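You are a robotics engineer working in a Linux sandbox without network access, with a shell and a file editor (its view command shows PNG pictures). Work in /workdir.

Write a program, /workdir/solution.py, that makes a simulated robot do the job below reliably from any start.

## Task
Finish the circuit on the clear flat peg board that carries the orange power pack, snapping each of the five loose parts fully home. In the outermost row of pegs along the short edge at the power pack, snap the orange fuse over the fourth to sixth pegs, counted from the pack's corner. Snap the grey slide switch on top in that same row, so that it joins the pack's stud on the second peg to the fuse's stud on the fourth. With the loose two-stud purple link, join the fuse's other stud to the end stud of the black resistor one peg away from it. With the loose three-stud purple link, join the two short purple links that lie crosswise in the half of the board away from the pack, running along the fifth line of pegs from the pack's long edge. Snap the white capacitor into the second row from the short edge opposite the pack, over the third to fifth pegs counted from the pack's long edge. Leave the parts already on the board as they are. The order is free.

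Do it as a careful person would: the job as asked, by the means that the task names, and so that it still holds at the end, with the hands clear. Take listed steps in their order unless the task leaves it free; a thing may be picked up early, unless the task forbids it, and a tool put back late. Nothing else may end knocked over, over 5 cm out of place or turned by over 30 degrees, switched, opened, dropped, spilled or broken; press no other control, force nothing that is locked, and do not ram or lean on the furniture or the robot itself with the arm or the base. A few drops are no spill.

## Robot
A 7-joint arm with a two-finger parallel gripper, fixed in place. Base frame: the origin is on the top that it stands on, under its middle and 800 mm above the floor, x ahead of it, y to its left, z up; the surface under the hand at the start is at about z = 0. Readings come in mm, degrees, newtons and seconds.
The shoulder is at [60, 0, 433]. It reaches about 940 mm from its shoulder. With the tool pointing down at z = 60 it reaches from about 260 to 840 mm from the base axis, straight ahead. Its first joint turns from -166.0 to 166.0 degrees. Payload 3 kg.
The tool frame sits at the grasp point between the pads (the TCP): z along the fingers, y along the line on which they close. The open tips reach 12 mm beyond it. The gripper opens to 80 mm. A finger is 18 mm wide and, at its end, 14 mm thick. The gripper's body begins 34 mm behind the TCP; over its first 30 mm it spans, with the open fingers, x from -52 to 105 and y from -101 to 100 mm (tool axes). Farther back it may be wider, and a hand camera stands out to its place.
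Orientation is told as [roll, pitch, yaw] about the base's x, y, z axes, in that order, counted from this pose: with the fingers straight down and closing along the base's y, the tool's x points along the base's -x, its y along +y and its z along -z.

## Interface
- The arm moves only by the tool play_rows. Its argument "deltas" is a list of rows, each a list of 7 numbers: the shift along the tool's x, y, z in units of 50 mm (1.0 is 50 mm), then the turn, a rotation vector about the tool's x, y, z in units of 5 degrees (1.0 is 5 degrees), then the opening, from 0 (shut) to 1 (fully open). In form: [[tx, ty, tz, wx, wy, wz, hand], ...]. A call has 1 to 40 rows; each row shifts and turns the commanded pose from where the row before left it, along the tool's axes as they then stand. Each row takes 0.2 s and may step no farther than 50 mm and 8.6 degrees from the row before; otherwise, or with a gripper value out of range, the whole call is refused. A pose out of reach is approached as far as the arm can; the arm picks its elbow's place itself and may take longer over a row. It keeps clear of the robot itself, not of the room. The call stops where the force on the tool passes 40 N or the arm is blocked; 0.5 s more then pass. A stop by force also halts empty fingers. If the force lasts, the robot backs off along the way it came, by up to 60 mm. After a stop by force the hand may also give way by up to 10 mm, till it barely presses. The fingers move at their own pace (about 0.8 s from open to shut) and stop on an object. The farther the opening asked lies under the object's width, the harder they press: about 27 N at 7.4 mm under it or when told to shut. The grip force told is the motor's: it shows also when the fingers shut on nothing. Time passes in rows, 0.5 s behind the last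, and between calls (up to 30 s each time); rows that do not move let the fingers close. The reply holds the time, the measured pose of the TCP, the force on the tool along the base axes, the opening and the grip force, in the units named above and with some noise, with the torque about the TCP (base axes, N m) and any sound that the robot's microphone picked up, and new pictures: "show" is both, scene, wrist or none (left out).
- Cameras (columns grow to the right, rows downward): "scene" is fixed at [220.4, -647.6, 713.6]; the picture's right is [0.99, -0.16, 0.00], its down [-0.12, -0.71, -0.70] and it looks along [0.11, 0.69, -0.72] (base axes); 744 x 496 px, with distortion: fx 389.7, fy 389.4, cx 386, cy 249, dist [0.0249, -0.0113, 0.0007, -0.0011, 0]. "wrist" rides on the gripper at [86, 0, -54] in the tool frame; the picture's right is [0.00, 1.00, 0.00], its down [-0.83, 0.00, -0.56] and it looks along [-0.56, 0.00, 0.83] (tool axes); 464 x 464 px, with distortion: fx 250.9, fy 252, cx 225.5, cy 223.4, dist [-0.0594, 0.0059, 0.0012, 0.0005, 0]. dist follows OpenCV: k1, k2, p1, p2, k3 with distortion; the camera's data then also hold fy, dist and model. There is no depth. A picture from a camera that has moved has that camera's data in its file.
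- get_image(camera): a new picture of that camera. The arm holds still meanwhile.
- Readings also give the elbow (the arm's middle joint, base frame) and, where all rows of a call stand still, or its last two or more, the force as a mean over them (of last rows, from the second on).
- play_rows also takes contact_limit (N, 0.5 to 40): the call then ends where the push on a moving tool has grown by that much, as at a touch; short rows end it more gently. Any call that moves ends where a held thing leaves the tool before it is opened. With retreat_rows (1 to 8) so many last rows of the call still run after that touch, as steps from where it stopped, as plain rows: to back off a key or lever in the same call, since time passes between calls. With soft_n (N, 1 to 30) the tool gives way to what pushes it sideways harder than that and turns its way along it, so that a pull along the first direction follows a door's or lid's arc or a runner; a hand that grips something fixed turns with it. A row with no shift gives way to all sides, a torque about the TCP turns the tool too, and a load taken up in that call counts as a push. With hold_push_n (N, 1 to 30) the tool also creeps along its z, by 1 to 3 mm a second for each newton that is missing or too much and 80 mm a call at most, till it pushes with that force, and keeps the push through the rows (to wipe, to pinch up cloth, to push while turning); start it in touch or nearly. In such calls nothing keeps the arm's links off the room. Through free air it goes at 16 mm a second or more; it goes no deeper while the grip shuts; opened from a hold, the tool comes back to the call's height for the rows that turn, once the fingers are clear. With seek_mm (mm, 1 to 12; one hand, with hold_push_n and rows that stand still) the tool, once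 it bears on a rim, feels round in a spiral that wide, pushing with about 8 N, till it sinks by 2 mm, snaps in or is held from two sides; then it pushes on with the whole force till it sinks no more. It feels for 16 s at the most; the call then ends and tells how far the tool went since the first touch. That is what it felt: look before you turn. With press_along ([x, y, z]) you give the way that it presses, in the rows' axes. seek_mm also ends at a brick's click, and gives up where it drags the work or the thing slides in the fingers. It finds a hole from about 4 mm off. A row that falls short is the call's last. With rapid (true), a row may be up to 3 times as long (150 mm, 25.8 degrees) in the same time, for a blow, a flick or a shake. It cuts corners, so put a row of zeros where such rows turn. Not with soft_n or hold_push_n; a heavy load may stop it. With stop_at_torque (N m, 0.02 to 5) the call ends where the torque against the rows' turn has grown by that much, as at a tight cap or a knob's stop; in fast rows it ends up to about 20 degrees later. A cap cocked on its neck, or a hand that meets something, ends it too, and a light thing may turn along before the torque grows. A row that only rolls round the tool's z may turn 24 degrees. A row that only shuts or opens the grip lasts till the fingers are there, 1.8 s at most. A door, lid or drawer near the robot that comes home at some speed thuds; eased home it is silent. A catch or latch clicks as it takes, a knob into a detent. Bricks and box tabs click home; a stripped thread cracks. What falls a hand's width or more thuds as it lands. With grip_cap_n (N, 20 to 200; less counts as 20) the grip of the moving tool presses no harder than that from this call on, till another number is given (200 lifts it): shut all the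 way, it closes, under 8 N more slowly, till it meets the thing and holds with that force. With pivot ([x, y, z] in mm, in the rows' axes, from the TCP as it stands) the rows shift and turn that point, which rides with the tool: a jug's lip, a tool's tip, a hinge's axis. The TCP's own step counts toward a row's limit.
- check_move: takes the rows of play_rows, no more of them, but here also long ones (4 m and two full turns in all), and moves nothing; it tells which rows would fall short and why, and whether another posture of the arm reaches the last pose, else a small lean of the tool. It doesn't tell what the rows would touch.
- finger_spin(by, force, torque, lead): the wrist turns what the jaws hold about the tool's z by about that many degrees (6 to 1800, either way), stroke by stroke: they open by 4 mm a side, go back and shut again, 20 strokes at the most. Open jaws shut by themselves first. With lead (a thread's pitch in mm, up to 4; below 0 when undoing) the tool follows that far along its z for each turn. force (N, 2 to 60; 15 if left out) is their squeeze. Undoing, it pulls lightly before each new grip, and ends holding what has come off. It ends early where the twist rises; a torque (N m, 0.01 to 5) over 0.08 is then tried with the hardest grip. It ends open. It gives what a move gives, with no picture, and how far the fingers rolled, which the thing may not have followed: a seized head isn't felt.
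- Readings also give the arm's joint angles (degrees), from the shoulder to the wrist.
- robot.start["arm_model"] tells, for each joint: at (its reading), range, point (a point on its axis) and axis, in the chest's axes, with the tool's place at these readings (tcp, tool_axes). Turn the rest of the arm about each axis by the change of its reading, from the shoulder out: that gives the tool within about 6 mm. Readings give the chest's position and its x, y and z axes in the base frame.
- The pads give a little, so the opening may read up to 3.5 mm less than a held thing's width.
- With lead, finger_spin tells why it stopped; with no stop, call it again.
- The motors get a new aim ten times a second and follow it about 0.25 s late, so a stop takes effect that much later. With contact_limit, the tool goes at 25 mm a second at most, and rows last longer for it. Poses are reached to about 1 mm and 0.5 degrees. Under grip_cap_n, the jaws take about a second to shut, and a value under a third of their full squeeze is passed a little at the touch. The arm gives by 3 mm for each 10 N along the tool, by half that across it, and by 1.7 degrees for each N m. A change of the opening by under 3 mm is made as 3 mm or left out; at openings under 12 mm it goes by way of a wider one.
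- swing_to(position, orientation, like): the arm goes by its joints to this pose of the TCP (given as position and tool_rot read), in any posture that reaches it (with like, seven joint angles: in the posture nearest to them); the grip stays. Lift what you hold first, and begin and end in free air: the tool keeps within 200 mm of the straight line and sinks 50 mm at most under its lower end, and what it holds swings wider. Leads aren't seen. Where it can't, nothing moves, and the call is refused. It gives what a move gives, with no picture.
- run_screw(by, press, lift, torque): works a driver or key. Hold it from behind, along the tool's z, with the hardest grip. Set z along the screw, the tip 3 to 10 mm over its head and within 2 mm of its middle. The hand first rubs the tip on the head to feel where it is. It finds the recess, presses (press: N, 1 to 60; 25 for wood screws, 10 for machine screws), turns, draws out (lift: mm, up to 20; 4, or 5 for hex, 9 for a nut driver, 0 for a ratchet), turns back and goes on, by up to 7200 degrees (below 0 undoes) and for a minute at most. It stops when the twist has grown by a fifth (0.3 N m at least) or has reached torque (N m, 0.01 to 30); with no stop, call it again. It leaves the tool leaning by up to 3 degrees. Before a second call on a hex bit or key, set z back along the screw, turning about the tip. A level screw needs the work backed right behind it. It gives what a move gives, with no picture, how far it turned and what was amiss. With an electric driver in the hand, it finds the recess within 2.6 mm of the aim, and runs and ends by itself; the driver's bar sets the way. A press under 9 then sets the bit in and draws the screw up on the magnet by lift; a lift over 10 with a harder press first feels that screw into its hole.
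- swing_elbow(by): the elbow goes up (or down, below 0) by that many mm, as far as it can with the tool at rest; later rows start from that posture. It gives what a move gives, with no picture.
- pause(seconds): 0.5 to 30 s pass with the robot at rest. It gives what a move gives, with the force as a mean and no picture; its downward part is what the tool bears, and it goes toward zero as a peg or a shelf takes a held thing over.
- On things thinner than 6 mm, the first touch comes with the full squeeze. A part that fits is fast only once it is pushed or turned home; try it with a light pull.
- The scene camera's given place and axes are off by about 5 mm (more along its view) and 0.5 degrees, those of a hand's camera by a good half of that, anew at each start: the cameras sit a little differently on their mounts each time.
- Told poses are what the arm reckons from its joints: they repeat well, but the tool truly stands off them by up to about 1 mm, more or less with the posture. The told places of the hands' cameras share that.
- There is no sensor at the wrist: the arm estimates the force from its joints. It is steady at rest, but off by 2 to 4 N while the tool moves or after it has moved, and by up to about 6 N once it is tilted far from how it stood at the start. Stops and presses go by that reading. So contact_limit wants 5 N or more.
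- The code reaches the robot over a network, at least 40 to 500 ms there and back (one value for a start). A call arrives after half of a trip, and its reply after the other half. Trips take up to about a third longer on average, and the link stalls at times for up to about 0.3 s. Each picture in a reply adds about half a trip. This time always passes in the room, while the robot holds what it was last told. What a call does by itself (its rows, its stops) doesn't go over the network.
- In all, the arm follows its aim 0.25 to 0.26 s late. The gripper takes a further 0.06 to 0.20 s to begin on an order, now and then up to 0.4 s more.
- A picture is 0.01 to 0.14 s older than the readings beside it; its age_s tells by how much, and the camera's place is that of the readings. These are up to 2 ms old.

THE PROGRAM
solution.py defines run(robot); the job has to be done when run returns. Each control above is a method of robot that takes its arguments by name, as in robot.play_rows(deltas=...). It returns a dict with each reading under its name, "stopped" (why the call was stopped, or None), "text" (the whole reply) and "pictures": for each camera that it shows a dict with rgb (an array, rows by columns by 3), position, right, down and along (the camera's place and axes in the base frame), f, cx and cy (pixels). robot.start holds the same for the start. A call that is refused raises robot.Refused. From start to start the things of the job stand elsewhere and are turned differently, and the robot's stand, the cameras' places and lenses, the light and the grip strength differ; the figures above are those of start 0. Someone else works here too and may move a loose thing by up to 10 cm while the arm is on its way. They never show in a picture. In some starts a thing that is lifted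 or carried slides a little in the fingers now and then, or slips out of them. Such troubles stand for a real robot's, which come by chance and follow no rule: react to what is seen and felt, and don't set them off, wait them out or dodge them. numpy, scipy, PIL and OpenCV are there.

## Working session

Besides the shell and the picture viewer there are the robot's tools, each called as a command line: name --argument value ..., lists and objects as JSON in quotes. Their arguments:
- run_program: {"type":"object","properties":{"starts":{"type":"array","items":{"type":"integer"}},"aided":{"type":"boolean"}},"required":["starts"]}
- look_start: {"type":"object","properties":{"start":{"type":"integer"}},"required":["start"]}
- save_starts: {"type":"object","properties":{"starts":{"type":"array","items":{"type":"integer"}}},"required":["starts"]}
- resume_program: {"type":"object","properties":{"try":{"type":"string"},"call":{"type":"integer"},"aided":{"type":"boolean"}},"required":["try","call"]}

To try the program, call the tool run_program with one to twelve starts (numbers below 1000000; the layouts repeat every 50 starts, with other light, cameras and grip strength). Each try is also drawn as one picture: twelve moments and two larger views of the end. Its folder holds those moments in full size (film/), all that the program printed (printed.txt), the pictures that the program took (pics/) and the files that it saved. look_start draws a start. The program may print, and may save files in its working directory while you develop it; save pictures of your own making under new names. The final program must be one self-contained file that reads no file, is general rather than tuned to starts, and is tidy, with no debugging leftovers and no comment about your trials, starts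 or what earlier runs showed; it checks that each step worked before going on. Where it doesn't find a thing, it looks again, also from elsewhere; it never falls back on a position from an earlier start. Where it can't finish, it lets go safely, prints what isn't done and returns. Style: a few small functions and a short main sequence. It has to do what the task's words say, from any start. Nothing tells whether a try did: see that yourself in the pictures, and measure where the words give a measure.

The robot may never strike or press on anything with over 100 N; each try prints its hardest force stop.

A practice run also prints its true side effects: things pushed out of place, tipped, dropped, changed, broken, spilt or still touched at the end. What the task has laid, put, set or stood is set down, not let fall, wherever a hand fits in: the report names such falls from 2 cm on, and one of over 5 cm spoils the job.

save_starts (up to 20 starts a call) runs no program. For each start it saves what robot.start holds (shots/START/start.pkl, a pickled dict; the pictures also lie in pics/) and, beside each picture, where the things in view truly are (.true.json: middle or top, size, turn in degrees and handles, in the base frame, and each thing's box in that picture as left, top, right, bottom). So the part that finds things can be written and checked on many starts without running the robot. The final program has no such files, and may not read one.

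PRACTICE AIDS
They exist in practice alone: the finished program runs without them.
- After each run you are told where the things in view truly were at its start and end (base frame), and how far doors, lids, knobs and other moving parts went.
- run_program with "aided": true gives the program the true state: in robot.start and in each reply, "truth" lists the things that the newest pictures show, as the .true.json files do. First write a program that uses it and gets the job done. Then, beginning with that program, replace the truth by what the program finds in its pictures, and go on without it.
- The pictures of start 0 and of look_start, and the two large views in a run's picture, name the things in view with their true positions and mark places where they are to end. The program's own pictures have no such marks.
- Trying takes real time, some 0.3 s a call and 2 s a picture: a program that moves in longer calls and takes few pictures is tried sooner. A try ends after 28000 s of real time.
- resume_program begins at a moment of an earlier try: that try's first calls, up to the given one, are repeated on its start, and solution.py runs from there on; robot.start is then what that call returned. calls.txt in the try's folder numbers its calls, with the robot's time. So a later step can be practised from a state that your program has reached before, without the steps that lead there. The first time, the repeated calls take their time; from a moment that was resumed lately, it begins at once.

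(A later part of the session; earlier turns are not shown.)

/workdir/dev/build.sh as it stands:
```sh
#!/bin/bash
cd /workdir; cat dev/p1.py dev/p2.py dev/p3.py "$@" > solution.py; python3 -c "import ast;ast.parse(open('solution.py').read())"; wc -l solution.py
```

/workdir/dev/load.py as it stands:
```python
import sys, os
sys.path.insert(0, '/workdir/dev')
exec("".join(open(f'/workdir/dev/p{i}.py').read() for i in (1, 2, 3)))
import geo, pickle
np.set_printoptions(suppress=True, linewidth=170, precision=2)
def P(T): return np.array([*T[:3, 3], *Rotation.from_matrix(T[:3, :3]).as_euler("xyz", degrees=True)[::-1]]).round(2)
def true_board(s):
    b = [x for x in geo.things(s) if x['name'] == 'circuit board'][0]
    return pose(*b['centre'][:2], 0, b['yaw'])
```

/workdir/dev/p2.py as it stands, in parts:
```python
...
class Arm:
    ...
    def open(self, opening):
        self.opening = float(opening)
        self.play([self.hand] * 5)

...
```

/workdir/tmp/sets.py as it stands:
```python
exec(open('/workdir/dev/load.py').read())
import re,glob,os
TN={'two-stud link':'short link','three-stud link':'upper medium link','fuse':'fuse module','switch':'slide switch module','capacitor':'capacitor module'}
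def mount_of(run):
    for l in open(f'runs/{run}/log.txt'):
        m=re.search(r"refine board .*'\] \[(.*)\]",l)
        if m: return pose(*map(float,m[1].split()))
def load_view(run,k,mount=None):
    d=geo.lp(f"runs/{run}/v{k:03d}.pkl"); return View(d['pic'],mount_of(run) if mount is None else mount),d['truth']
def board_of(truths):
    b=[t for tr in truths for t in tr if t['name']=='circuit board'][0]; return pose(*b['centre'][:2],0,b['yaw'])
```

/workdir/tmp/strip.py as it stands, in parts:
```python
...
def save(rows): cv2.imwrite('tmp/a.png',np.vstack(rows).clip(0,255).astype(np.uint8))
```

```bash
cd /workdir; mkdir -p dev/old6; cp dev/p?.py dev/old6/; dev/build.sh; cat dev/dbg.py; cat tmp/sw.py; cat tmp/presses.py
```

```text
1122 solution.py


# ---- development log (never in the final program)
import pickle, sys, traceback
np.set_printoptions(suppress=True, linewidth=170, precision=2)
_log = []
def L(*a): _log.append(" ".join(str(x) for x in a))
def P(T): return np.array([*T[:3, 3], *Rotation.from_matrix(T[:3, :3]).as_euler("xyz", degrees=True)[::-1]]).round(2)
def _who():
    f = sys._getframe(2); out = []
    while f and f.f_code.co_name != "run" and len(out) < 4:
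        if f.f_code.co_name not in ("play", "<genexpr>", "<listcomp>", "w"): out.append(f.f_code.co_name)
        f = f.f_back
    return "/".join(out[::-1])
_KEYS = ('t','position','tool_rot','force','moment','gripper_width','grip_force','joint angles','elbow','chest position','chest axes')
class Spy:
    def __init__(s, r): s.r = r; s.start = r.start; s.Refused = r.Refused; s.n = 0; s.tip = None; s.last = r.start
    def __getattr__(s, k):
        def call(**kw):
            s.n += 1
            o = getattr(s.r, k)(**kw)
            if k == "get_image":
                pickle.dump({"pic": o["pictures"][kw["camera"]], "truth": o.get("truth"), "read": {x: s.last[x] for x in _KEYS}}, open(f"v{s.n:03d}.pkl", "wb"))
                L(f"#{s.n} {_who()} PIC", kw["camera"])
                tip = [f"{x['name'][:5]} {x['centre']} t{x['tilt']}" for x in o.get("truth") or [] if ("link" in x["name"] or "module" in x["name"]) and x.get("tilt", 0) > 45 and x["centre"][2] < 35]
                if tip and tip != getattr(s, "tip", None): L("   DROP-TRUTH", *tip); s.tip = tip
                for x in o.get("truth") or []:
                    if x["name"] in ("circuit board", "slide switch module", "fuse module", "capacitor module", "upper medium link") and TRUTH: L("      T", x["name"], x.get("centre"), x.get("yaw"), x.get("tilt"))
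            elif "position" in o:
                s.last = o
                extra = [l[:160] for l in o["text"].split("\n") if l.split(":")[0] not in _KEYS and not l.startswith(("joints allow", "truth", "stopped"))]
                L(f"#{s.n} {_who()} t{o['t']}", o["position"], o["tool_rot"], "F", o["force"], "w", o["gripper_width"], o["grip_force"], (o["stopped"] or "")[:100], *extra)
            else:
                L(f"#{s.n} {_who()}", k, o["text"][:400])
            return o
        return call
TRUTH = False
_refine = refine
def refine(views, parts, T, freedom, plays, mount_freedom=np.zeros(6)):
    out, agree = _refine(views, parts, T, freedom, plays, mount_freedom)
    if len(views) == 1 or len(parts) > 1: L("   refine", parts[0][0] if len(parts) == 1 else "board", P(out), "d", P(inv(T) @ out), [f"{a.sum()}/{len(a)}" for a in agree], P(inv(views[0].told) @ views[0].camera) if np.any(mount_freedom) else "")
    return out, agree
_recognise = recognise
def recognise(view, name, *a):
    out = _recognise(view, name, *a)
    if out: L("   seen", name, [(round(float(s), 2), P(T)[:4].round().tolist()) for s, T in out])
    return out
_search_closely = Bench.search_closely
def search_closely(self, name, place):
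    _search_closely(self, name, place)
    L("   ON BOARD", name, *([P(self.loose[name])[:5].round(1), "rel", P(inv(self.board) @ self.loose[name])[:4].round(), "TIPPED" * self.tipped] if name in self.loose else [None]))
Bench.search_closely = search_closely
_pick = Bench.pick
def pick(self, name, T, grip):
    L("   PICK", name, tuple(grip), "trouble", round(self.trouble(name, T, grip), 1))
    _pick(self, name, T, grip)
Bench.pick = pick
_roll_over = Bench.roll_over
def roll_over(self, name, T):
    L("   ROLL", name, P(T)[:4].round(1))
    _roll_over(self, name, T)
Bench.roll_over = roll_over
def _init(self, *a):
    Exception.__init__(self, *a); L("!! SETBACK", *a); print("#", _spy.n, end=" ")
Setback.__init__ = _init
_run = run
def run(robot):
    global _spy
    _spy = Spy(robot)
    try: _run(_spy)
    except Exception: L(traceback.format_exc()); print(traceback.format_exc()[-600:])
    finally: open("log.txt", "w").write("\n".join(_log) + "\n")
import glob,re,sys
import numpy as np
exec(open('/workdir/dev/load.py').read())
for f in sorted(sum((glob.glob(f'runs/{p}*/log.txt') for p in sys.argv[2:]),[])):
    name='?'; seq=[]; B=None
    for l in open(f):
        m=re.match(r'   refine (.*?) \[(.*?)\]',l)
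        if m:
            T=pose(*map(float,m[2].split()))
            if m[1]=='board': B=T
            else: name=m[1]; S=T
        if name.startswith(sys.argv[1]) and 'place/touch' in l: print(f.split('/')[1][4:],'placed z',re.search(r'\[(.*?)\]',l)[1].split(',')[2], 'rel',P(inv(B@seated([w for w in WANTED if w.name==name][0]))@S)[[0,1,3]])
        if name.startswith(sys.argv[1]) and re.search(r'snap/press(/touch)? t',l):
            p=np.array(eval(re.search(r'(\[.*?\])',l)[1])); F=np.array(eval(re.search(r'F (\[.*?\])',l)[1]))
            seq.append((p,F,'snap' in l.split('w ')[-1]))
        elif seq:
            H=B@seated([w for w in WANTED if w.name==name][0]) if 'refine' not in l else H
            zs=[f"{p[2]:.1f}/{F[2]:.0f}{'!' if s else ''}" for p,F,s in seq[:-1]]
            print('    miss',P(inv(H0)@S0)[[0,1,2,3]].round(1),*(zs if len(zs)<7 else zs[:-1:2]+zs[-1:])); seq=[]
        if not seq and B is not None and name.startswith(sys.argv[1]): H0=B@seated([w for w in WANTED if w.name==name][0]); S0=S
import glob,re,sys
for f in sorted(sum((glob.glob(f'runs/{p}*/log.txt') for p in sys.argv[1:]),[])):
    n=0; out=[]; name='?'
    for l in open(f):
        m=re.match(r'   refine (\S+)',l)
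        if m and m[1]!='board': name=m[1][:3]
        if 'snap/press/touch' in l: n+=1
        if 'heard: snap' in l:
            F=re.search(r'F \[(.*?)\]',l)[1].split(',')[2]; out.append(f"{name}:{n}@{float(F):.0f}" if n else f"{name}:early"); n=0
    print(f.split('/')[1],*out, f'left {n}' if n else '')
```

run_program --starts '[103,116]'

```text
start 103: the program ran to its end; ended at 699 s after 397 calls; force stops 0; side effects: link h tipped; picture: runs/047_start103/film.png
truly, at the start (base frame, mm): circuit board middle [759.0, 273.0, 4.0], turned -128.0 degrees; upper medium link middle [615.0, 120.0, 5.0], turned -45.0 degrees; short link middle [530.0, 205.0, 5.0], turned -45.0 degrees; short link middle [703.0, 246.0, 17.0], turned -128.0 degrees; resistor module middle [670.0, 272.0, 10.0], turned -128.0 degrees; tapped resistor middle [736.0, 220.0, 10.0], turned -128.0 degrees; short link middle [676.0, 302.0, 17.0], turned -128.0 degrees; tapped resistor middle [687.0, 294.0, 10.0], turned -128.0 degrees; main switch middle [549.0, 370.0, 12.0], slid to 0.0 (shut 0.0, open 6.0); slide switch module middle [551.0, 368.0, 5.0], turned -45.0 degrees; short link middle [762.0, 254.0, 10.0], turned -128.0 degrees; short link middle [789.0, 197.0, 10.0], turned -128.0 degrees; short link middle [754.0, 313.0, 17.0], turned -128.0 degrees; lower medium link middle [743.0, 321.0, 10.0], turned -128.0 degrees; tapped resistor middle [787.0, 287.0, 10.0], turned -128.0 degrees; short link middle [729.0, 349.0, 10.0], turned -128.0 degrees
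truly, at the end (base frame, mm): circuit board middle [757.0, 281.0, 4.0], turned -130.0 degrees; short link middle [699.0, 256.0, 17.0], turned -130.0 degrees; tapped resistor middle [732.0, 229.0, 10.0], turned -130.0 degrees; upper medium link middle [771.0, 233.0, 17.0], turned 48.0 degrees; short link middle [759.0, 261.0, 10.0], turned -130.0 degrees; resistor module middle [667.0, 283.0, 10.0], turned -130.0 degrees; short link middle [784.0, 204.0, 10.0], turned -130.0 degrees; short link middle [675.0, 314.0, 17.0], turned -130.0 degrees; tapped resistor middle [685.0, 305.0, 10.0], turned -130.0 degrees; short link middle [754.0, 321.0, 17.0], turned -130.0 degrees; tapped resistor middle [786.0, 294.0, 10.0], turned -130.0 degrees; lower medium link middle [743.0, 330.0, 10.0], turned -130.0 degrees; capacitor module middle [832.0, 218.0, 10.0], turned 49.0 degrees; fuse module middle [643.0, 341.0, 10.0], turned -130.0 degrees; jack plug middle [750.0, 392.0, 35.0], turned -130.0 degrees; short link middle [730.0, 358.0, 10.0], turned -130.0 degrees
truly, parts that move: main switch slides from 0 (shut) to 6 (open) mm: 0 at the start, 0 to 0 on the way, 0 at the end
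Setback: stopped in row 4: the held thing left the tool; the commanded pose is now the measured one
Setback: the two-stud link isn't where it was expected
Setback: the two-stud link isn't where it was expected
Setback: the two-stud link isn't where it was expected
Setback: the two-stud link isn't where it was expected
Setback: the two-stud link isn't where it was expected
Setback: the two-stud link isn't where it was expected
Setback: the two-stud link isn't where it was expected
Setback: stopped in row 3: the held thing left the tool; the commanded pose is now the measured one
Snapped home: the fuse.
Snapped home: the switch.
Snapped home: the capacitor.
Not done: the two-stud link isn't snapped home.
Snapped home: the three-stud link.

start 116: the program ran to its end; ended at 419 s after 276 calls; force stops 0; side effects: none; picture: runs/047_start116/film.png
truly, at the start (base frame, mm): circuit board middle [619.0, 203.0, 4.0], turned -164.0 degrees; short link middle [270.0, 320.0, 5.0], turned -90.0 degrees; main switch middle [400.0, 423.0, 12.0], slid to 0.0 (shut 0.0, open 6.0); slide switch module middle [400.0, 420.0, 5.0], turned -90.0 degrees; upper medium link middle [270.0, 200.0, 5.0], turned -90.0 degrees; fuse module middle [480.0, 420.0, 5.0], turned -90.0 degrees; resistor module middle [546.0, 255.0, 10.0], turned -164.0 degrees; capacitor module middle [560.0, 420.0, 6.0], turned -90.0 degrees; short link middle [569.0, 276.0, 17.0], turned -164.0 degrees; tapped resistor middle [573.0, 263.0, 10.0], turned -164.0 degrees; short link middle [557.0, 215.0, 17.0], turned -164.0 degrees; tapped resistor middle [569.0, 174.0, 10.0], turned -164.0 degrees; short link middle [640.0, 282.0, 10.0], turned -164.0 degrees; lower medium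 link middle [634.0, 251.0, 10.0], turned -164.0 degrees; short link middle [609.0, 186.0, 10.0], turned -164.0 degrees; short link middle [638.0, 238.0, 17.0], turned -164.0 degrees
truly, at the end (base frame, mm): circuit board middle [620.0, 203.0, 4.0], turned -164.0 degrees; upper medium link middle [604.0, 155.0, 17.0], turned -166.0 degrees; short link middle [610.0, 186.0, 10.0], turned -164.0 degrees; short link middle [598.0, 124.0, 10.0], turned -164.0 degrees; tapped resistor middle [570.0, 174.0, 10.0], turned -164.0 degrees; short link middle [558.0, 215.0, 17.0], turned -164.0 degrees; tapped resistor middle [650.0, 197.0, 10.0], turned -164.0 degrees; capacitor module middle [646.0, 109.0, 10.0], turned -164.0 degrees; short link middle [639.0, 238.0, 17.0], turned -164.0 degrees; lower medium link middle [635.0, 251.0, 10.0], turned -164.0 degrees; tapped resistor middle [574.0, 263.0, 10.0], turned -164.0 degrees; resistor module middle [547.0, 255.0, 10.0], turned -164.0 degrees; short link middle [570.0, 276.0, 17.0], turned -164.0 degrees; short link middle [641.0, 282.0, 10.0], turned -164.0 degrees; jack plug middle [676.0, 299.0, 35.0], turned -164.0 degrees; short link middle [535.0, 295.0, 17.0], turned -164.0 degrees
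truly, parts that move: main switch slides from 0 (shut) to 6 (open) mm: 0 at the start, 0 to 0 on the way, 0 at the end
Snapped home: the fuse.
Snapped home: the switch.
Snapped home: the capacitor.
Snapped home: the two-stud link.
Snapped home: the three-stud link.
```

View /workdir/runs/047_start103/film.png

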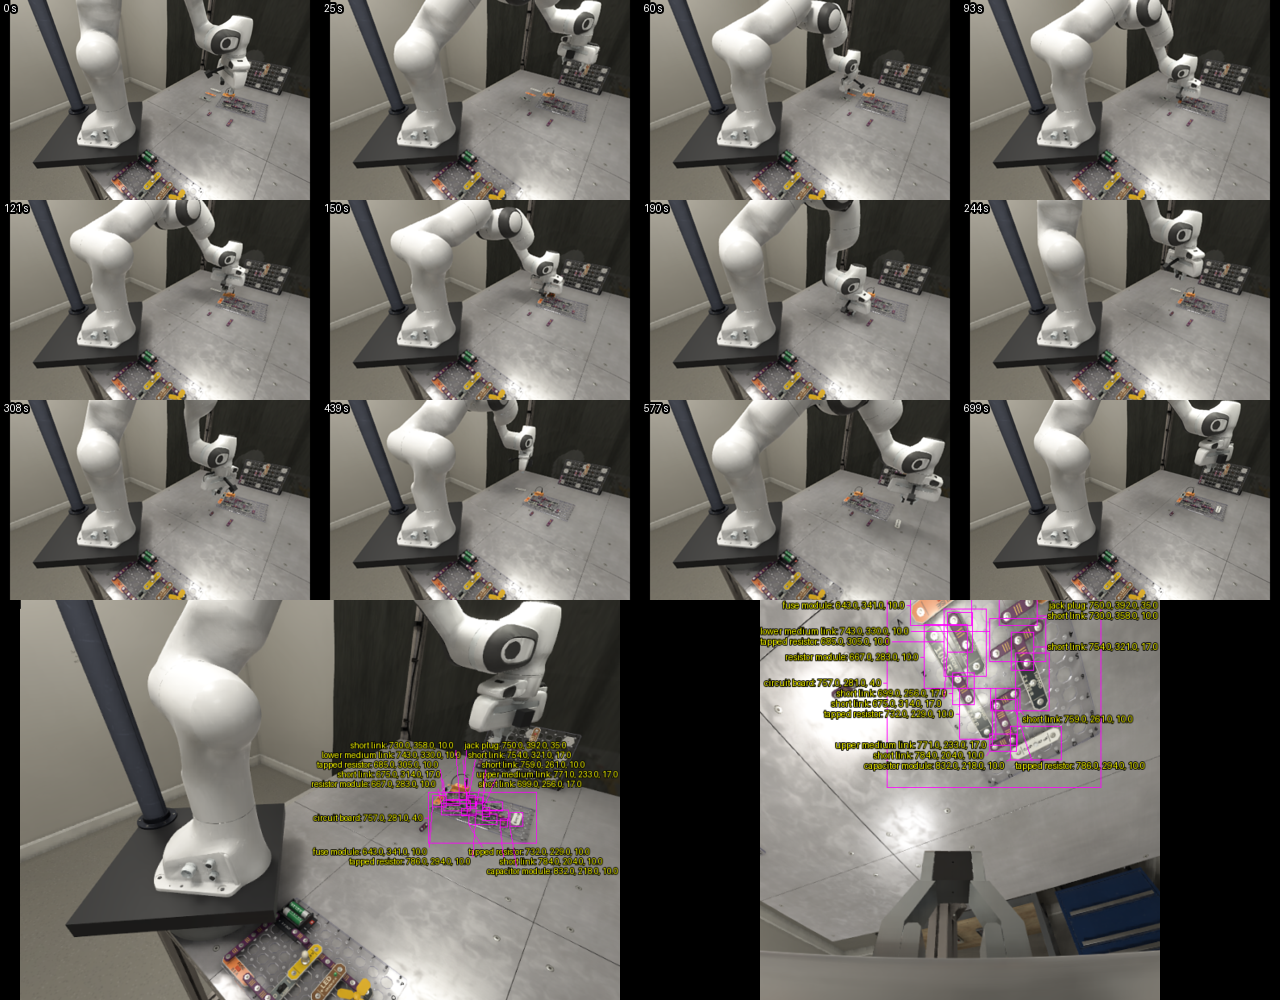

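```bash
cd /workdir; ls runs/047_start103 runs/047_start103/pics | head -150 | tr '\n' ' '; echo; grep -n "" runs/047_start103/calls.txt | sed -n '150,330p' | cut -c1-150 | awk 'NR%1==0' | head -200
```

```text
runs/047_start103: calls.txt film film.png pics printed.txt solution.py  runs/047_start103/pics: 000_scene.json 000_scene.png 000_wrist.json 000_wrist.png 002_scene.json 002_scene.png 005_wrist.json 005_wrist.png 007_wrist.json 007_wrist.png 010_wrist.json 010_wrist.png 012_wrist.json 012_wrist.png 015_wrist.json 015_wrist.png 017_wrist.json 017_wrist.png 019_wrist.json 019_wrist.png 022_wrist.json 022_wrist.png 024_wrist.json 024_wrist.png 028_wrist.json 028_wrist.png 033_wrist.json 033_wrist.png 036_wrist.json 036_wrist.png 043_wrist.json 043_wrist.png 047_wrist.json 047_wrist.png 057_wrist.json 057_wrist.png 076_wrist.json 076_wrist.png 081_wrist.json 081_wrist.png 083_wrist.json 083_wrist.png 093_wrist.json 093_wrist.png 095_wrist.json 095_wrist.png 101_wrist.json 101_wrist.png 124_wrist.json 124_wrist.png 143_wrist.json 143_wrist.png 147_wrist.json 147_wrist.png 149_wrist.json 149_wrist.png 161_wrist.json 161_wrist.png 163_wrist.json 163_wrist.png 165_wrist.json 165_wrist.png 167_wrist.json 167_wrist.png 172_wrist.json 172_wrist.png 177_wrist.json 177_wrist.png 182_wrist.json 182_wrist.png 187_wrist.json 187_wrist.png 190_wrist.json 190_wrist.png 192_wrist.json 192_wrist.png 194_wrist.json 194_wrist.png 199_wrist.json 199_wrist.png 204_wrist.json 204_wrist.png 209_wrist.json 209_wrist.png 214_wrist.json 214_wrist.png 216_wrist.json 216_wrist.png 218_wrist.json 218_wrist.png 221_wrist.json 221_wrist.png 225_wrist.json 225_wrist.png 231_wrist.json 231_wrist.png 235_wrist.json 235_wrist.png 240_wrist.json 240_wrist.png 243_wrist.json 243_wrist.png 245_wrist.json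 245_wrist.png 247_wrist.json 247_wrist.png 252_wrist.json 252_wrist.png 257_wrist.json 257_wrist.png 261_wrist.json 261_wrist.png 263_wrist.json 263_wrist.png 280_wrist.json 280_wrist.png 291_wrist.json 291_wrist.png 293_wrist.json 293_wrist.png 295_wrist.json 295_wrist.png 297_wrist.json 297_wrist.png 299_wrist.json 299_wrist.png 301_wrist.json 301_wrist.png 306_wrist.json 306_wrist.png 308_wrist.json 308_wrist.png 321_wrist.json 321_wrist.png 323_wrist.json 323_wrist.png 325_wrist.json 325_wrist.png 327_wrist.json 327_wrist.png 345_wrist.json 
150:150 227.7 s get_image
151:151 230.8 s swing_to
152:152 232.1 s play_rows
153:153 233.4 s play_rows
154:154 233.6 s get_image
155:155 234.6 s play_rows
156:156 236.0 s play_rows
157:157 237.3 s play_rows
158:158 240.7 s swing_to
159:159 240.9 s get_image
160:160 244.0 s swing_to
161:161 244.2 s get_image
162:162 247.3 s swing_to
163:163 247.5 s get_image
164:164 250.5 s swing_to
165:165 250.7 s get_image
166:166 259.2 s swing_to
167:167 260.5 s play_rows
168:168 261.6 s play_rows
169:169 261.9 s get_image
170:170 262.9 s play_rows
171:171 264.0 s play_rows
172:172 265.4 s play_rows
173:173 267.8 s swing_to
174:174 267.9 s get_image
175:175 271.1 s swing_to
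176:176 272.4 s play_rows
177:177 273.7 s play_rows
178:178 273.9 s get_image
179:179 274.9 s play_rows
180:180 276.3 s play_rows
181:181 277.5 s play_rows
182:182 280.9 s swing_to
183:183 281.1 s get_image
184:184 284.2 s swing_to
185:185 284.4 s get_image
186:186 287.5 s swing_to
187:187 287.7 s get_image
188:188 290.8 s swing_to
189:189 291.0 s get_image
190:190 299.4 s swing_to
191:191 300.9 s play_rows
192:192 302.0 s play_rows
193:193 302.2 s get_image
194:194 303.3 s play_rows
195:195 304.4 s play_rows
196:196 305.7 s play_rows
197:197 308.1 s swing_to
198:198 308.3 s get_image
199:199 311.6 s swing_to
200:200 312.9 s play_rows
201:201 314.2 s play_rows
202:202 314.4 s get_image
203:203 315.5 s play_rows
204:204 316.8 s play_rows
205:205 318.1 s play_rows
206:206 321.5 s swing_to
207:207 321.7 s get_image
208:208 324.8 s swing_to
209:209 325.0 s get_image
210:210 328.1 s swing_to
211:211 328.3 s get_image
212:212 331.4 s swing_to
213:213 331.6 s get_image
214:214 340.2 s swing_to
215:215 341.5 s play_rows
216:216 342.6 s play_rows
217:217 342.8 s get_image
218:218 343.8 s play_rows
219:219 344.9 s play_rows
220:220 346.8 s play_rows
221:221 349.3 s swing_to
222:222 349.5 s get_image
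223:223 351.9 s swing_to
224:224 353.6 s play_rows
225:225 354.9 s play_rows
226:226 355.2 s get_image
227:227 356.4 s play_rows
228:228 356.6 s get_image
229:229 357.9 s play_rows
230:230 359.8 s play_rows
231:231 361.7 s play_rows
232:232 362.8 s play_rows
233:233 364.6 s play_rows
234:234 365.8 s play_rows
235:235 369.1 s play_rows
236:236 371.3 s play_rows
237:237 372.4 s play_rows
238:238 373.7 s play_rows
239:239 375.4 s play_rows
240:240 378.9 s swing_to
241:241 380.2 s play_rows
242:242 381.4 s play_rows
243:243 381.6 s get_image
244:244 384.4 s play_rows
245:245 385.7 s play_rows
246:246 390.1 s play_rows
247:247 391.8 s play_rows
248:248 396.5 s play_rows
249:249 398.0 s play_rows
250:250 399.1 s play_rows
251:251 400.4 s play_rows
252:252 403.3 s swing_to
253:253 403.5 s get_image
254:254 409.5 s swing_to
255:255 409.7 s get_image
256:256 413.1 s swing_to
257:257 413.2 s get_image
258:258 416.2 s swing_to
259:259 416.4 s get_image
260:260 419.5 s swing_to
261:261 419.7 s get_image
262:262 422.7 s swing_to
263:263 422.9 s get_image
264:264 439.1 s swing_to
265:265 440.4 s play_rows
266:266 441.7 s play_rows
267:267 441.9 s get_image
268:268 443.2 s play_rows
269:269 443.4 s get_image
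270:270 444.6 s play_rows
271:271 446.5 s play_rows
272:272 448.5 s play_rows
273:273 449.6 s play_rows
274:274 450.9 s play_rows
275:275 454.2 s play_rows
276:276 455.4 s play_rows
277:277 456.3 s play_rows
278:278 457.6 s play_rows
279:279 458.9 s play_rows
280:280 462.3 s swing_to
281:281 462.6 s get_image
282:282 465.6 s swing_to
283:283 465.8 s get_image
284:284 468.8 s swing_to
285:285 469.1 s get_image
286:286 472.0 s swing_to
287:287 472.2 s get_image
288:288 506.5 s swing_to
289:289 507.8 s play_rows
290:290 508.9 s play_rows
291:291 510.0 s play_rows
292:292 515.8 s play_rows
293:293 517.7 s play_rows
294:294 518.8 s play_rows
295:295 520.8 s play_rows
296:296 521.9 s play_rows
297:297 526.0 s play_rows
298:298 527.9 s play_rows
299:299 529.0 s play_rows
300:300 530.3 s play_rows
301:301 531.6 s play_rows
302:302 535.4 s swing_to
303:303 535.6 s get_image
304:304 538.5 s swing_to
305:305 538.7 s get_image
306:306 541.8 s swing_to
307:307 542.0 s get_image
308:308 545.0 s swing_to
309:309 545.1 s get_image
310:310 576.5 s swing_to
311:311 577.8 s play_rows
312:312 579.2 s play_rows
313:313 579.4 s get_image
314:314 580.7 s play_rows
315:315 580.9 s get_image
316:316 582.1 s play_rows
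317:317 584.5 s play_rows
318:318 586.4 s play_rows
319:319 587.5 s play_rows
320:320 589.2 s play_rows
321:321 589.5 s get_image
322:322 590.9 s play_rows
323:323 591.1 s get_image
324:324 592.6 s play_rows
325:325 593.8 s play_rows
326:326 594.9 s play_rows
327:327 596.9 s play_rows
328:328 599.0 s play_rows
329:329 600.0 s play_rows
330:330 600.2 s get_image
```

```bash
cd /workdir; python3 - <<'E'
from PIL import Image, ImageDraw
import glob
fs=sorted(glob.glob('runs/047_start103/pics/*_wrist.png'))
fs=[f for f in fs if 143<=int(f.split('/')[-1][:3])<=204]
print([f.split('/')[-1][:3] for f in fs])
W=Image.new('RGB',(464*4,330*4))
for i,f in enumerate(fs[:16]):
    im=Image.open(f).convert('RGB').crop((0,0,464,330)); ImageDraw.Draw(im).text((3,3),f.split('/')[-1][:3],fill='yellow')
    W.paste(im,(464*(i%4),330*(i//4)))
W.save('tmp/a.png')
E
```

```text
['143', '147', '149', '161', '163', '165', '167', '172', '177', '182', '187', '190', '192', '194', '199', '204']
```

View /workdir/tmp/a.png

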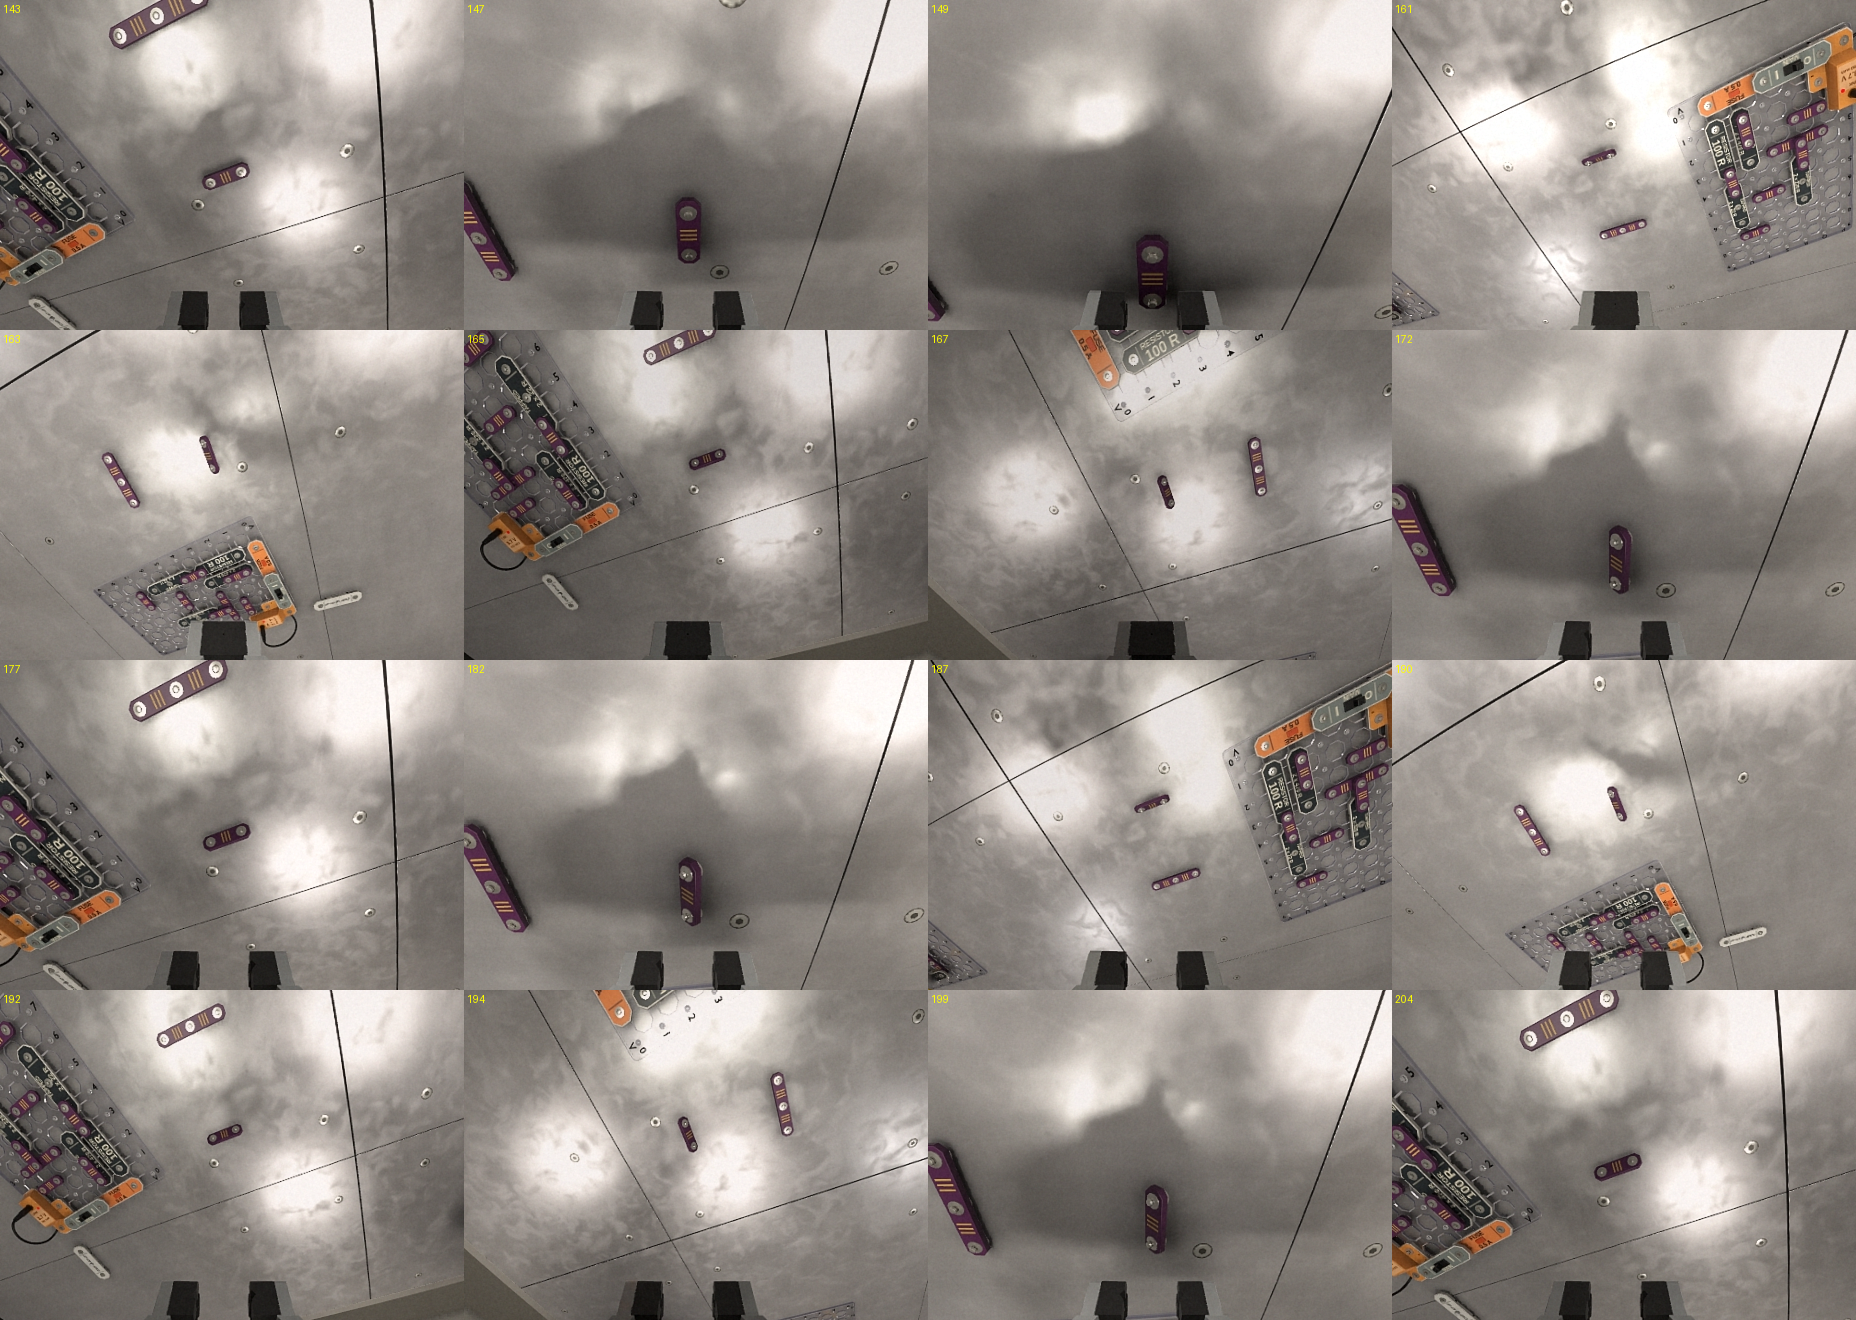

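```bash
cd /workdir; sed -n '136,150p' runs/047_start103/calls.txt; cat > tmp/probe.py <<'E'


def run(robot):
    o = robot.get_image(camera="wrist")
    for x in o.get("truth") or []:
        if "link" in x["name"] and x["centre"][2] < 9: print(x)
E
dev/build.sh tmp/probe.py
```

```text
136 204.5 s swing_to
137 204.7 s get_image
138 207.8 s swing_to
139 208.0 s get_image
140 211.1 s swing_to
141 211.3 s get_image
142 219.1 s swing_to
143 220.3 s play_rows
144 221.4 s play_rows
145 221.6 s get_image
146 222.7 s play_rows
147 223.8 s play_rows
148 225.1 s play_rows
149 227.5 s swing_to
150 227.7 s get_image
1128 solution.py
```

resume_program --try "runs/047_start103" --call 144 --aided true

```text
start 103: the program ran to its end; ended at 222 s after 1 calls; force stops 0; side effects: link h tipped; picture: runs/048_start103/film.png
truly, at the start (base frame, mm): circuit board middle [759.0, 273.0, 4.0], turned -128.0 degrees; upper medium link middle [615.0, 120.0, 5.0], turned -45.0 degrees; short link middle [530.0, 205.0, 5.0], turned -45.0 degrees; short link middle [703.0, 246.0, 17.0], turned -128.0 degrees; resistor module middle [670.0, 272.0, 10.0], turned -128.0 degrees; tapped resistor middle [736.0, 220.0, 10.0], turned -128.0 degrees; short link middle [676.0, 302.0, 17.0], turned -128.0 degrees; tapped resistor middle [687.0, 294.0, 10.0], turned -128.0 degrees; main switch middle [549.0, 370.0, 12.0], slid to 0.0 (shut 0.0, open 6.0); slide switch module middle [551.0, 368.0, 5.0], turned -45.0 degrees; short link middle [762.0, 254.0, 10.0], turned -128.0 degrees; short link middle [789.0, 197.0, 10.0], turned -128.0 degrees; short link middle [754.0, 313.0, 17.0], turned -128.0 degrees; lower medium link middle [743.0, 321.0, 10.0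], turned -128.0 degrees; tapped resistor middle [787.0, 287.0, 10.0], turned -128.0 degrees; short link middle [729.0, 349.0, 10.0], turned -128.0 degrees
truly, at the end (base frame, mm): circuit board middle [761.0, 274.0, 4.0], turned -128.0 degrees; short link middle [544.0, 204.0, 6.0], turned -46.0 degrees; upper medium link middle [615.0, 120.0, 5.0], turned -45.0 degrees; resistor module middle [671.0, 273.0, 10.0], turned -128.0 degrees; fuse module middle [644.0, 330.0, 10.0], turned -128.0 degrees; short link middle [704.0, 247.0, 17.0], turned -128.0 degrees; short link middle [677.0, 304.0, 17.0], turned -128.0 degrees; tapped resistor middle [688.0, 295.0, 10.0], turned -128.0 degrees; tapped resistor middle [737.0, 221.0, 10.0], turned -128.0 degrees; slide switch module middle [679.0, 374.0, 17.0], turned -128.0 degrees; short link middle [763.0, 255.0, 10.0], turned -128.0 degrees; lower medium link middle [745.0, 322.0, 10.0], turned -128.0 degrees; short link middle [756.0, 314.0, 17.0], turned -128.0 degrees; short link middle [731.0, 350.0, 10.0], turned -128.0 degrees; short link middle [790.0, 198.0, 10.0], turned -128.0 degrees; tapped resistor middle [789.0, 288.0, 10.0], turned -128.0 degrees
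truly, parts that move: main switch slides from 0 (shut) to 6 (open) mm: 0 at the start, 0 to 0 on the way, 0 at the end
{'name': 'short link', 'centre': [544.0, 204.0, 6.0], 'size': [13.0, 42.0, 10.0], 'yaw': -46.0, 'tilt': 48, 'foot_top_z': [-2.0, 15.0]}
{'name': 'upper medium link', 'centre': [615.0, 120.0, 5.0], 'size': [13.0, 70.0, 10.0], 'yaw': -45.0, 'tilt': 0, 'foot_top_z': [0.0, 10.0]}
```

```bash
cd /workdir; cat dev/x2.py; echo ------; cat dev/x5.py; echo -----; cat dev/L.py; cat dev/load.py; cat tmp/t11.py
```

```text
# ---- development: lets each part go once over the board
_place = Bench.place
_dropped = set(); DROP = ('two-stud link', 'three-stud link')
def place(self, seat):
    if seat.name in _dropped or seat.name not in DROP: return _place(self, seat)
    _dropped.add(seat.name); arm = self.arm
    rng = np.random.default_rng(int(abs(arm.robot.start["position"][0]) * 10) + len(_dropped))
    home = self.board @ seated(seat); now = arm.hand
    way = [T @ self.held for T in route(now, at_height(home @ inv(self.held), now[2, 3]), 5)]
    way = [T for T in way if off_board(self.board, T[:3, 3]) < 25]
    way = [T for T in way if not self.clash(np.vstack([apply(T, grid(50, 30, 0.1).reshape(-1, 3)), apply(T @ inv(self.held), PALM)]), seat.name)] or [at_height(home, CARRY)]
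    goal = way[rng.integers(len(way))]
    self.carry(goal)
    arm.open(50)
    L("   DROPPED at", P(inv(self.board) @ goal))
    arm.open(0)
    raise Setback("test drop")
Bench.place = place

------

# ---- development: tips both links first
_survey = Bench.survey
def tip(self, name, T):
    arm = self.arm; T = self.rolling(name, T)
    before, after = T @ pose(-7) @ pinching(50), T @ pinching(-24)
    arm.approach(pose(z=15) @ before, 80); arm.touch(before); arm.open(0)
    arm.travel(pose(z=8) @ after, 35); arm.open(80); arm.rise()
def survey(self):
    _survey(self)
    for name in ("three-stud link", "two-stud link"):
        pass
    self.tried += [s for s in WANTED if "link" not in s.name]
_tipped = set()
Bench.survey = survey
def _fit(self, seat):
    if seat.name not in _tipped:
        _tipped.add(seat.name); name = seat.name
        T = self.locate(name); self.tipped = True
        self.move_aside(name, T)
        tip(self, name, self.loose[name])
    self.fetch(seat.name, self.locate(seat.name), Grip(0, 180)); print(_spy.n, "righted", seat.name); self.lay_aside()
Bench.fit = _fit
WANTED[3] = WANTED[3]._replace(after=None)
-----
import sys,re
# usage: L.py run [from to]
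lines=open(f'/workdir/runs/{sys.argv[1]}/log.txt').read().split('\n')
def short(l):
    l=re.sub(r'stopped in row (\d+): the force on the tool changed.*?(heard|$)',r'TOUCH\1 \2',l)
    l=re.sub(r'(hardest press|stops so far|mean force|; the commanded pose).*','',l) if 'heard' not in l else re.sub(r'(hardest press|stops so far).*','',l)
    l=re.sub(r' d \[.*?\]','',l)
    return re.sub(r' +',' ',l.replace('persist/','').replace('fit/','').replace(',','').replace("'",''))[:170]
if len(sys.argv)==4:
    on=False; prev=None; out=[]
    for l in lines:
        m=re.match(r'#(\d+)',l)
        if m: on=int(sys.argv[2])<=int(m[1])<=int(sys.argv[3])
        if on and 'PIC' not in l and not re.search(r'soar|free_hand',l): out.append(short(l))
    for i,s in enumerate(out):
        if s.startswith(' refine') and s.count('/')>=4 and i+1<len(out) and out[i+1].startswith(' refine'): continue
        print(s)
else:
    for l in lines:
        s=short(l)
        if 'stopped' in s or 'SETBACK' in s or 'out of reach' in s or 'pop' in s or 'thud' in s or 'Error' in s or 'DROP' in s or 'ON BOARD' in s or 'ROLL' in s or ('PICK' in s and 'trouble 0' not in s): print(s)
import sys, os
sys.path.insert(0, '/workdir/dev')
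exec("".join(open(f'/workdir/dev/p{i}.py').read() for i in (1, 2, 3)))
import geo, pickle
np.set_printoptions(suppress=True, linewidth=170, precision=2)
def P(T): return np.array([*T[:3, 3], *Rotation.from_matrix(T[:3, :3]).as_euler("xyz", degrees=True)[::-1]]).round(2)
def true_board(s):
    b = [x for x in geo.things(s) if x['name'] == 'circuit board'][0]
    return pose(*b['centre'][:2], 0, b['yaw'])
exec(open('/workdir/tmp/sets.py').read())
from multiprocessing import Pool
class Off(Bench):
    def __init__(s,vs,trs,name,p):
        s.vs=vs; s.board=board_of(trs); s.loose={}; s.tipped=False; s.dark=cKDTree([[5000,5000]]); s.fitted=list(FITTED)
        al=[x for tr in trs for x in tr if 'centre' in x]
        for w in WANTED:
            if w.name!=name and any(x['name']==TN[w.name] and norm(np.array(x['centre'][:2])-(s.board@seated(w))[:2,3])<4 for x in al): s.fitted.append(w)
        for x in al:
            if x['name'] in ('short link','upper medium link') and off_board(s.board,np.array(x['centre']))>30 and x['centre'][2]<10:
                n='two-stud link' if 'short' in x['name'] else 'three-stud link'
                if n!=name: s.loose[n]=pose(*x['centre'][:2],0,x['yaw']+90)
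        s.true=s.board@pose(*p); s.touched={name:s.true@pose(6,-5)}
    def look_round(s,T,h): return s.vs
def tint(views,name,T):
    xs=np.add.outer(KINDS[name].studs[1:],(-21.5,-6.5)).ravel()
    pts=apply(T,[[[x,y,BODY] for y in (-4,-2,0,2,4)] for x in xs])
    return np.array([v.purple(pts)>0 for v in views]).mean((0,2))
def one(a):
    run,name,ks,p,tilt=a
    vs,trs=zip(*[load_view(run,k) for k in ks]); b=Off(list(vs),trs,name,p); out=[]
    if len(sys.argv)>1:
        for v in vs: b.track_board(v)
        views=list(vs); place=b.touched[name]
        fits=[refine(views,[(name,pose())],at_height(T,8),(10,10,10,10,20,0),(9,6,4,2))[0] for view in views for tone,T in spot(view,name,14)
              if norm(T[:2,3]-place[:2,3])<170 and not b.is_known(name,T) and (tone>KINDS[name].least[0] or off_board(b.board,T[:3,3])<60)]
        seen=[]
        for T in sorted(fits,key=lambda T:-likeness(views,name,T)):
            l=likeness(views,name,T)
            if l<0.36 or b.is_known(name,T) or any(apart(name,T,o)<4 for o in seen): continue
            seen.append(T); out.append(f"[{'TRUE' if norm(T[:2,3]-b.true[:2,3])<5 else 'd%.0f'%norm(T[:2,3]-b.true[:2,3])} {l:.2f}{'' if resembles(views,name,T) else 'x'} {tint(views,name,T).round(1)}]")
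    b.search_closely(name,b.touched[name]); T=b.loose.get(name)
    return f"{run} {name[:3]} {ks[0]} t{tilt} -> "+("NONE" if T is None else f"{'tipped' if b.tipped else 'upright'} err {norm(T[:2,3]-b.true[:2,3]):.0f} dz {T[2,3]+5.5-p[2]:.0f}")+" "+" ".join(out)
if __name__=='__main__':
    with Pool(2) as pool:
        for r in pool.imap(one,pickle.load(open('tmp/onboard.pkl','rb'))): print(r,flush=True)
```

```bash
cd /workdir; grep -n "heard" runs/045_start110/log.txt | sed -E 's/ +/ /g' | cut -c1-220; python3 tmp/presses.py 045 046; python3 tmp/sw.py swi 045 | head -70
```

```text
84:#63 persist/fit/snap/press t114.5 [278.9, -407.5, 26.0] [-0.1, -0.1, -32.3] F [-2.7, 2.6, 14.7] w 0.0 21.7 heard: snap
184:#147 persist/fit/snap/press t219.2 [327.4, -439.3, 31.5] [0.2, -0.2, -32.2] F [-6.5, 3.9, 15.3] w 13.2 0.2 heard: snap
185:#148 persist/fit/snap/press t220.4 [327.3, -438.5, 46.4] [0.1, -0.2, -32.2] F [-1.3, 0.8, -2.5] w 13.2 0.1 heard: pop
197:#158 persist/fit/snap/press t234.1 [327.7, -439.7, 31.7] [0.2, -0.2, -32.3] F [-4.0, 5.3, 16.5] w 13.2 0.3 heard: snap
261:#208 persist/fit/snap/press t304.5 [184.3, -612.5, 28.1] [-0.4, -0.4, -32.3] F [-1.1, -0.3, 18.3] w 0.0 22.2 heard: snap
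403:#316 persist/fit/snap/press t480.3 [248.9, -405.6, 31.7] [-0.4, -0.1, 57.3] F [0.9, 2.9, 14.9] w 0.0 23.1 heard: snap
546:#424 persist/fit/snap/press t659.8 [190.1, -552.1, 34.2] [0.1, 0.2, 57.6] F [-2.1, 4.8, 12.9] w 0.0 22.6 heard: snap
045_start110 fus:1@15 swi:4@15 swi:1@16 cap:1@18 two:1@15 thr:1@13 
045_start113 fus:1@16 swi:1@17 cap:1@15 thr:1@14 
045_start116 fus:1@19 swi:1@18 cap:1@18 two:1@15 
045_start9 fus:1@16 swi:1@16 cap:1@16 thr:1@13 
046_start116 fus:1@18 swi:1@16 cap:1@16 two:1@14 thr:1@14 
046_start51 cap:1@20 thr:1@14 fus:1@16 swi:7@19 two:1@15 
046_start58 cap:1@14 thr:1@14 fus:1@16 swi:2@15 two:1@16 
046_start62 cap:1@15 thr:1@12 fus:1@18 swi:1@16 
046_start67 fus:1@6 swi:1@11 cap:1@15 two:1@16 thr:1@15 
046_start9 fus:1@15 swi:2@15 cap:1@16 two:1@14 
start110 placed z  27.7 rel [ 0.28  0.21 -0.07]
    miss [-0.2  0.3  1.1 -0.1] 33.0/0 32.8/6 32.6/13 31.4/16 31.4/23 31.4/29
    miss [ 1.6 -0.4  0.9  0.1] 31.5/1 31.4/9 31.3/18 31.3/25 31.4/32
    miss [ 2.  -0.2  0.8  0.1] 31.5/1 31.4/9 31.4/15 31.3/23 31.3/31
    miss [ 1.9 -0.3  0.8  0.3] 31.6/0 31.5/3 31.5/7 31.5/10 31.5/15!
    miss [ 2.  -0.2  0.8  0.4] 31.7/1 31.6/3 31.5/8 31.5/11 31.7/16!
start113 placed z  28.0 rel [ 0.    0.26 -0.27]
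    miss [0.1 0.3 1.  0.3] 33.1/1 32.9/6 32.8/13 31.9/17!
start116 placed z  27.7 rel [-0.04 -0.32  0.1 ]
    miss [-0.3 -0.1  1.   0.1] 32.4/3 32.3/8 32.1/14 31.3/18!
start9 placed z  27.7 rel [ 0.22  0.12 -0.03]
    miss [-0.  -0.   1.  -0.1] 33.0/1 32.9/3 32.8/9 32.7/12 31.7/16!
```

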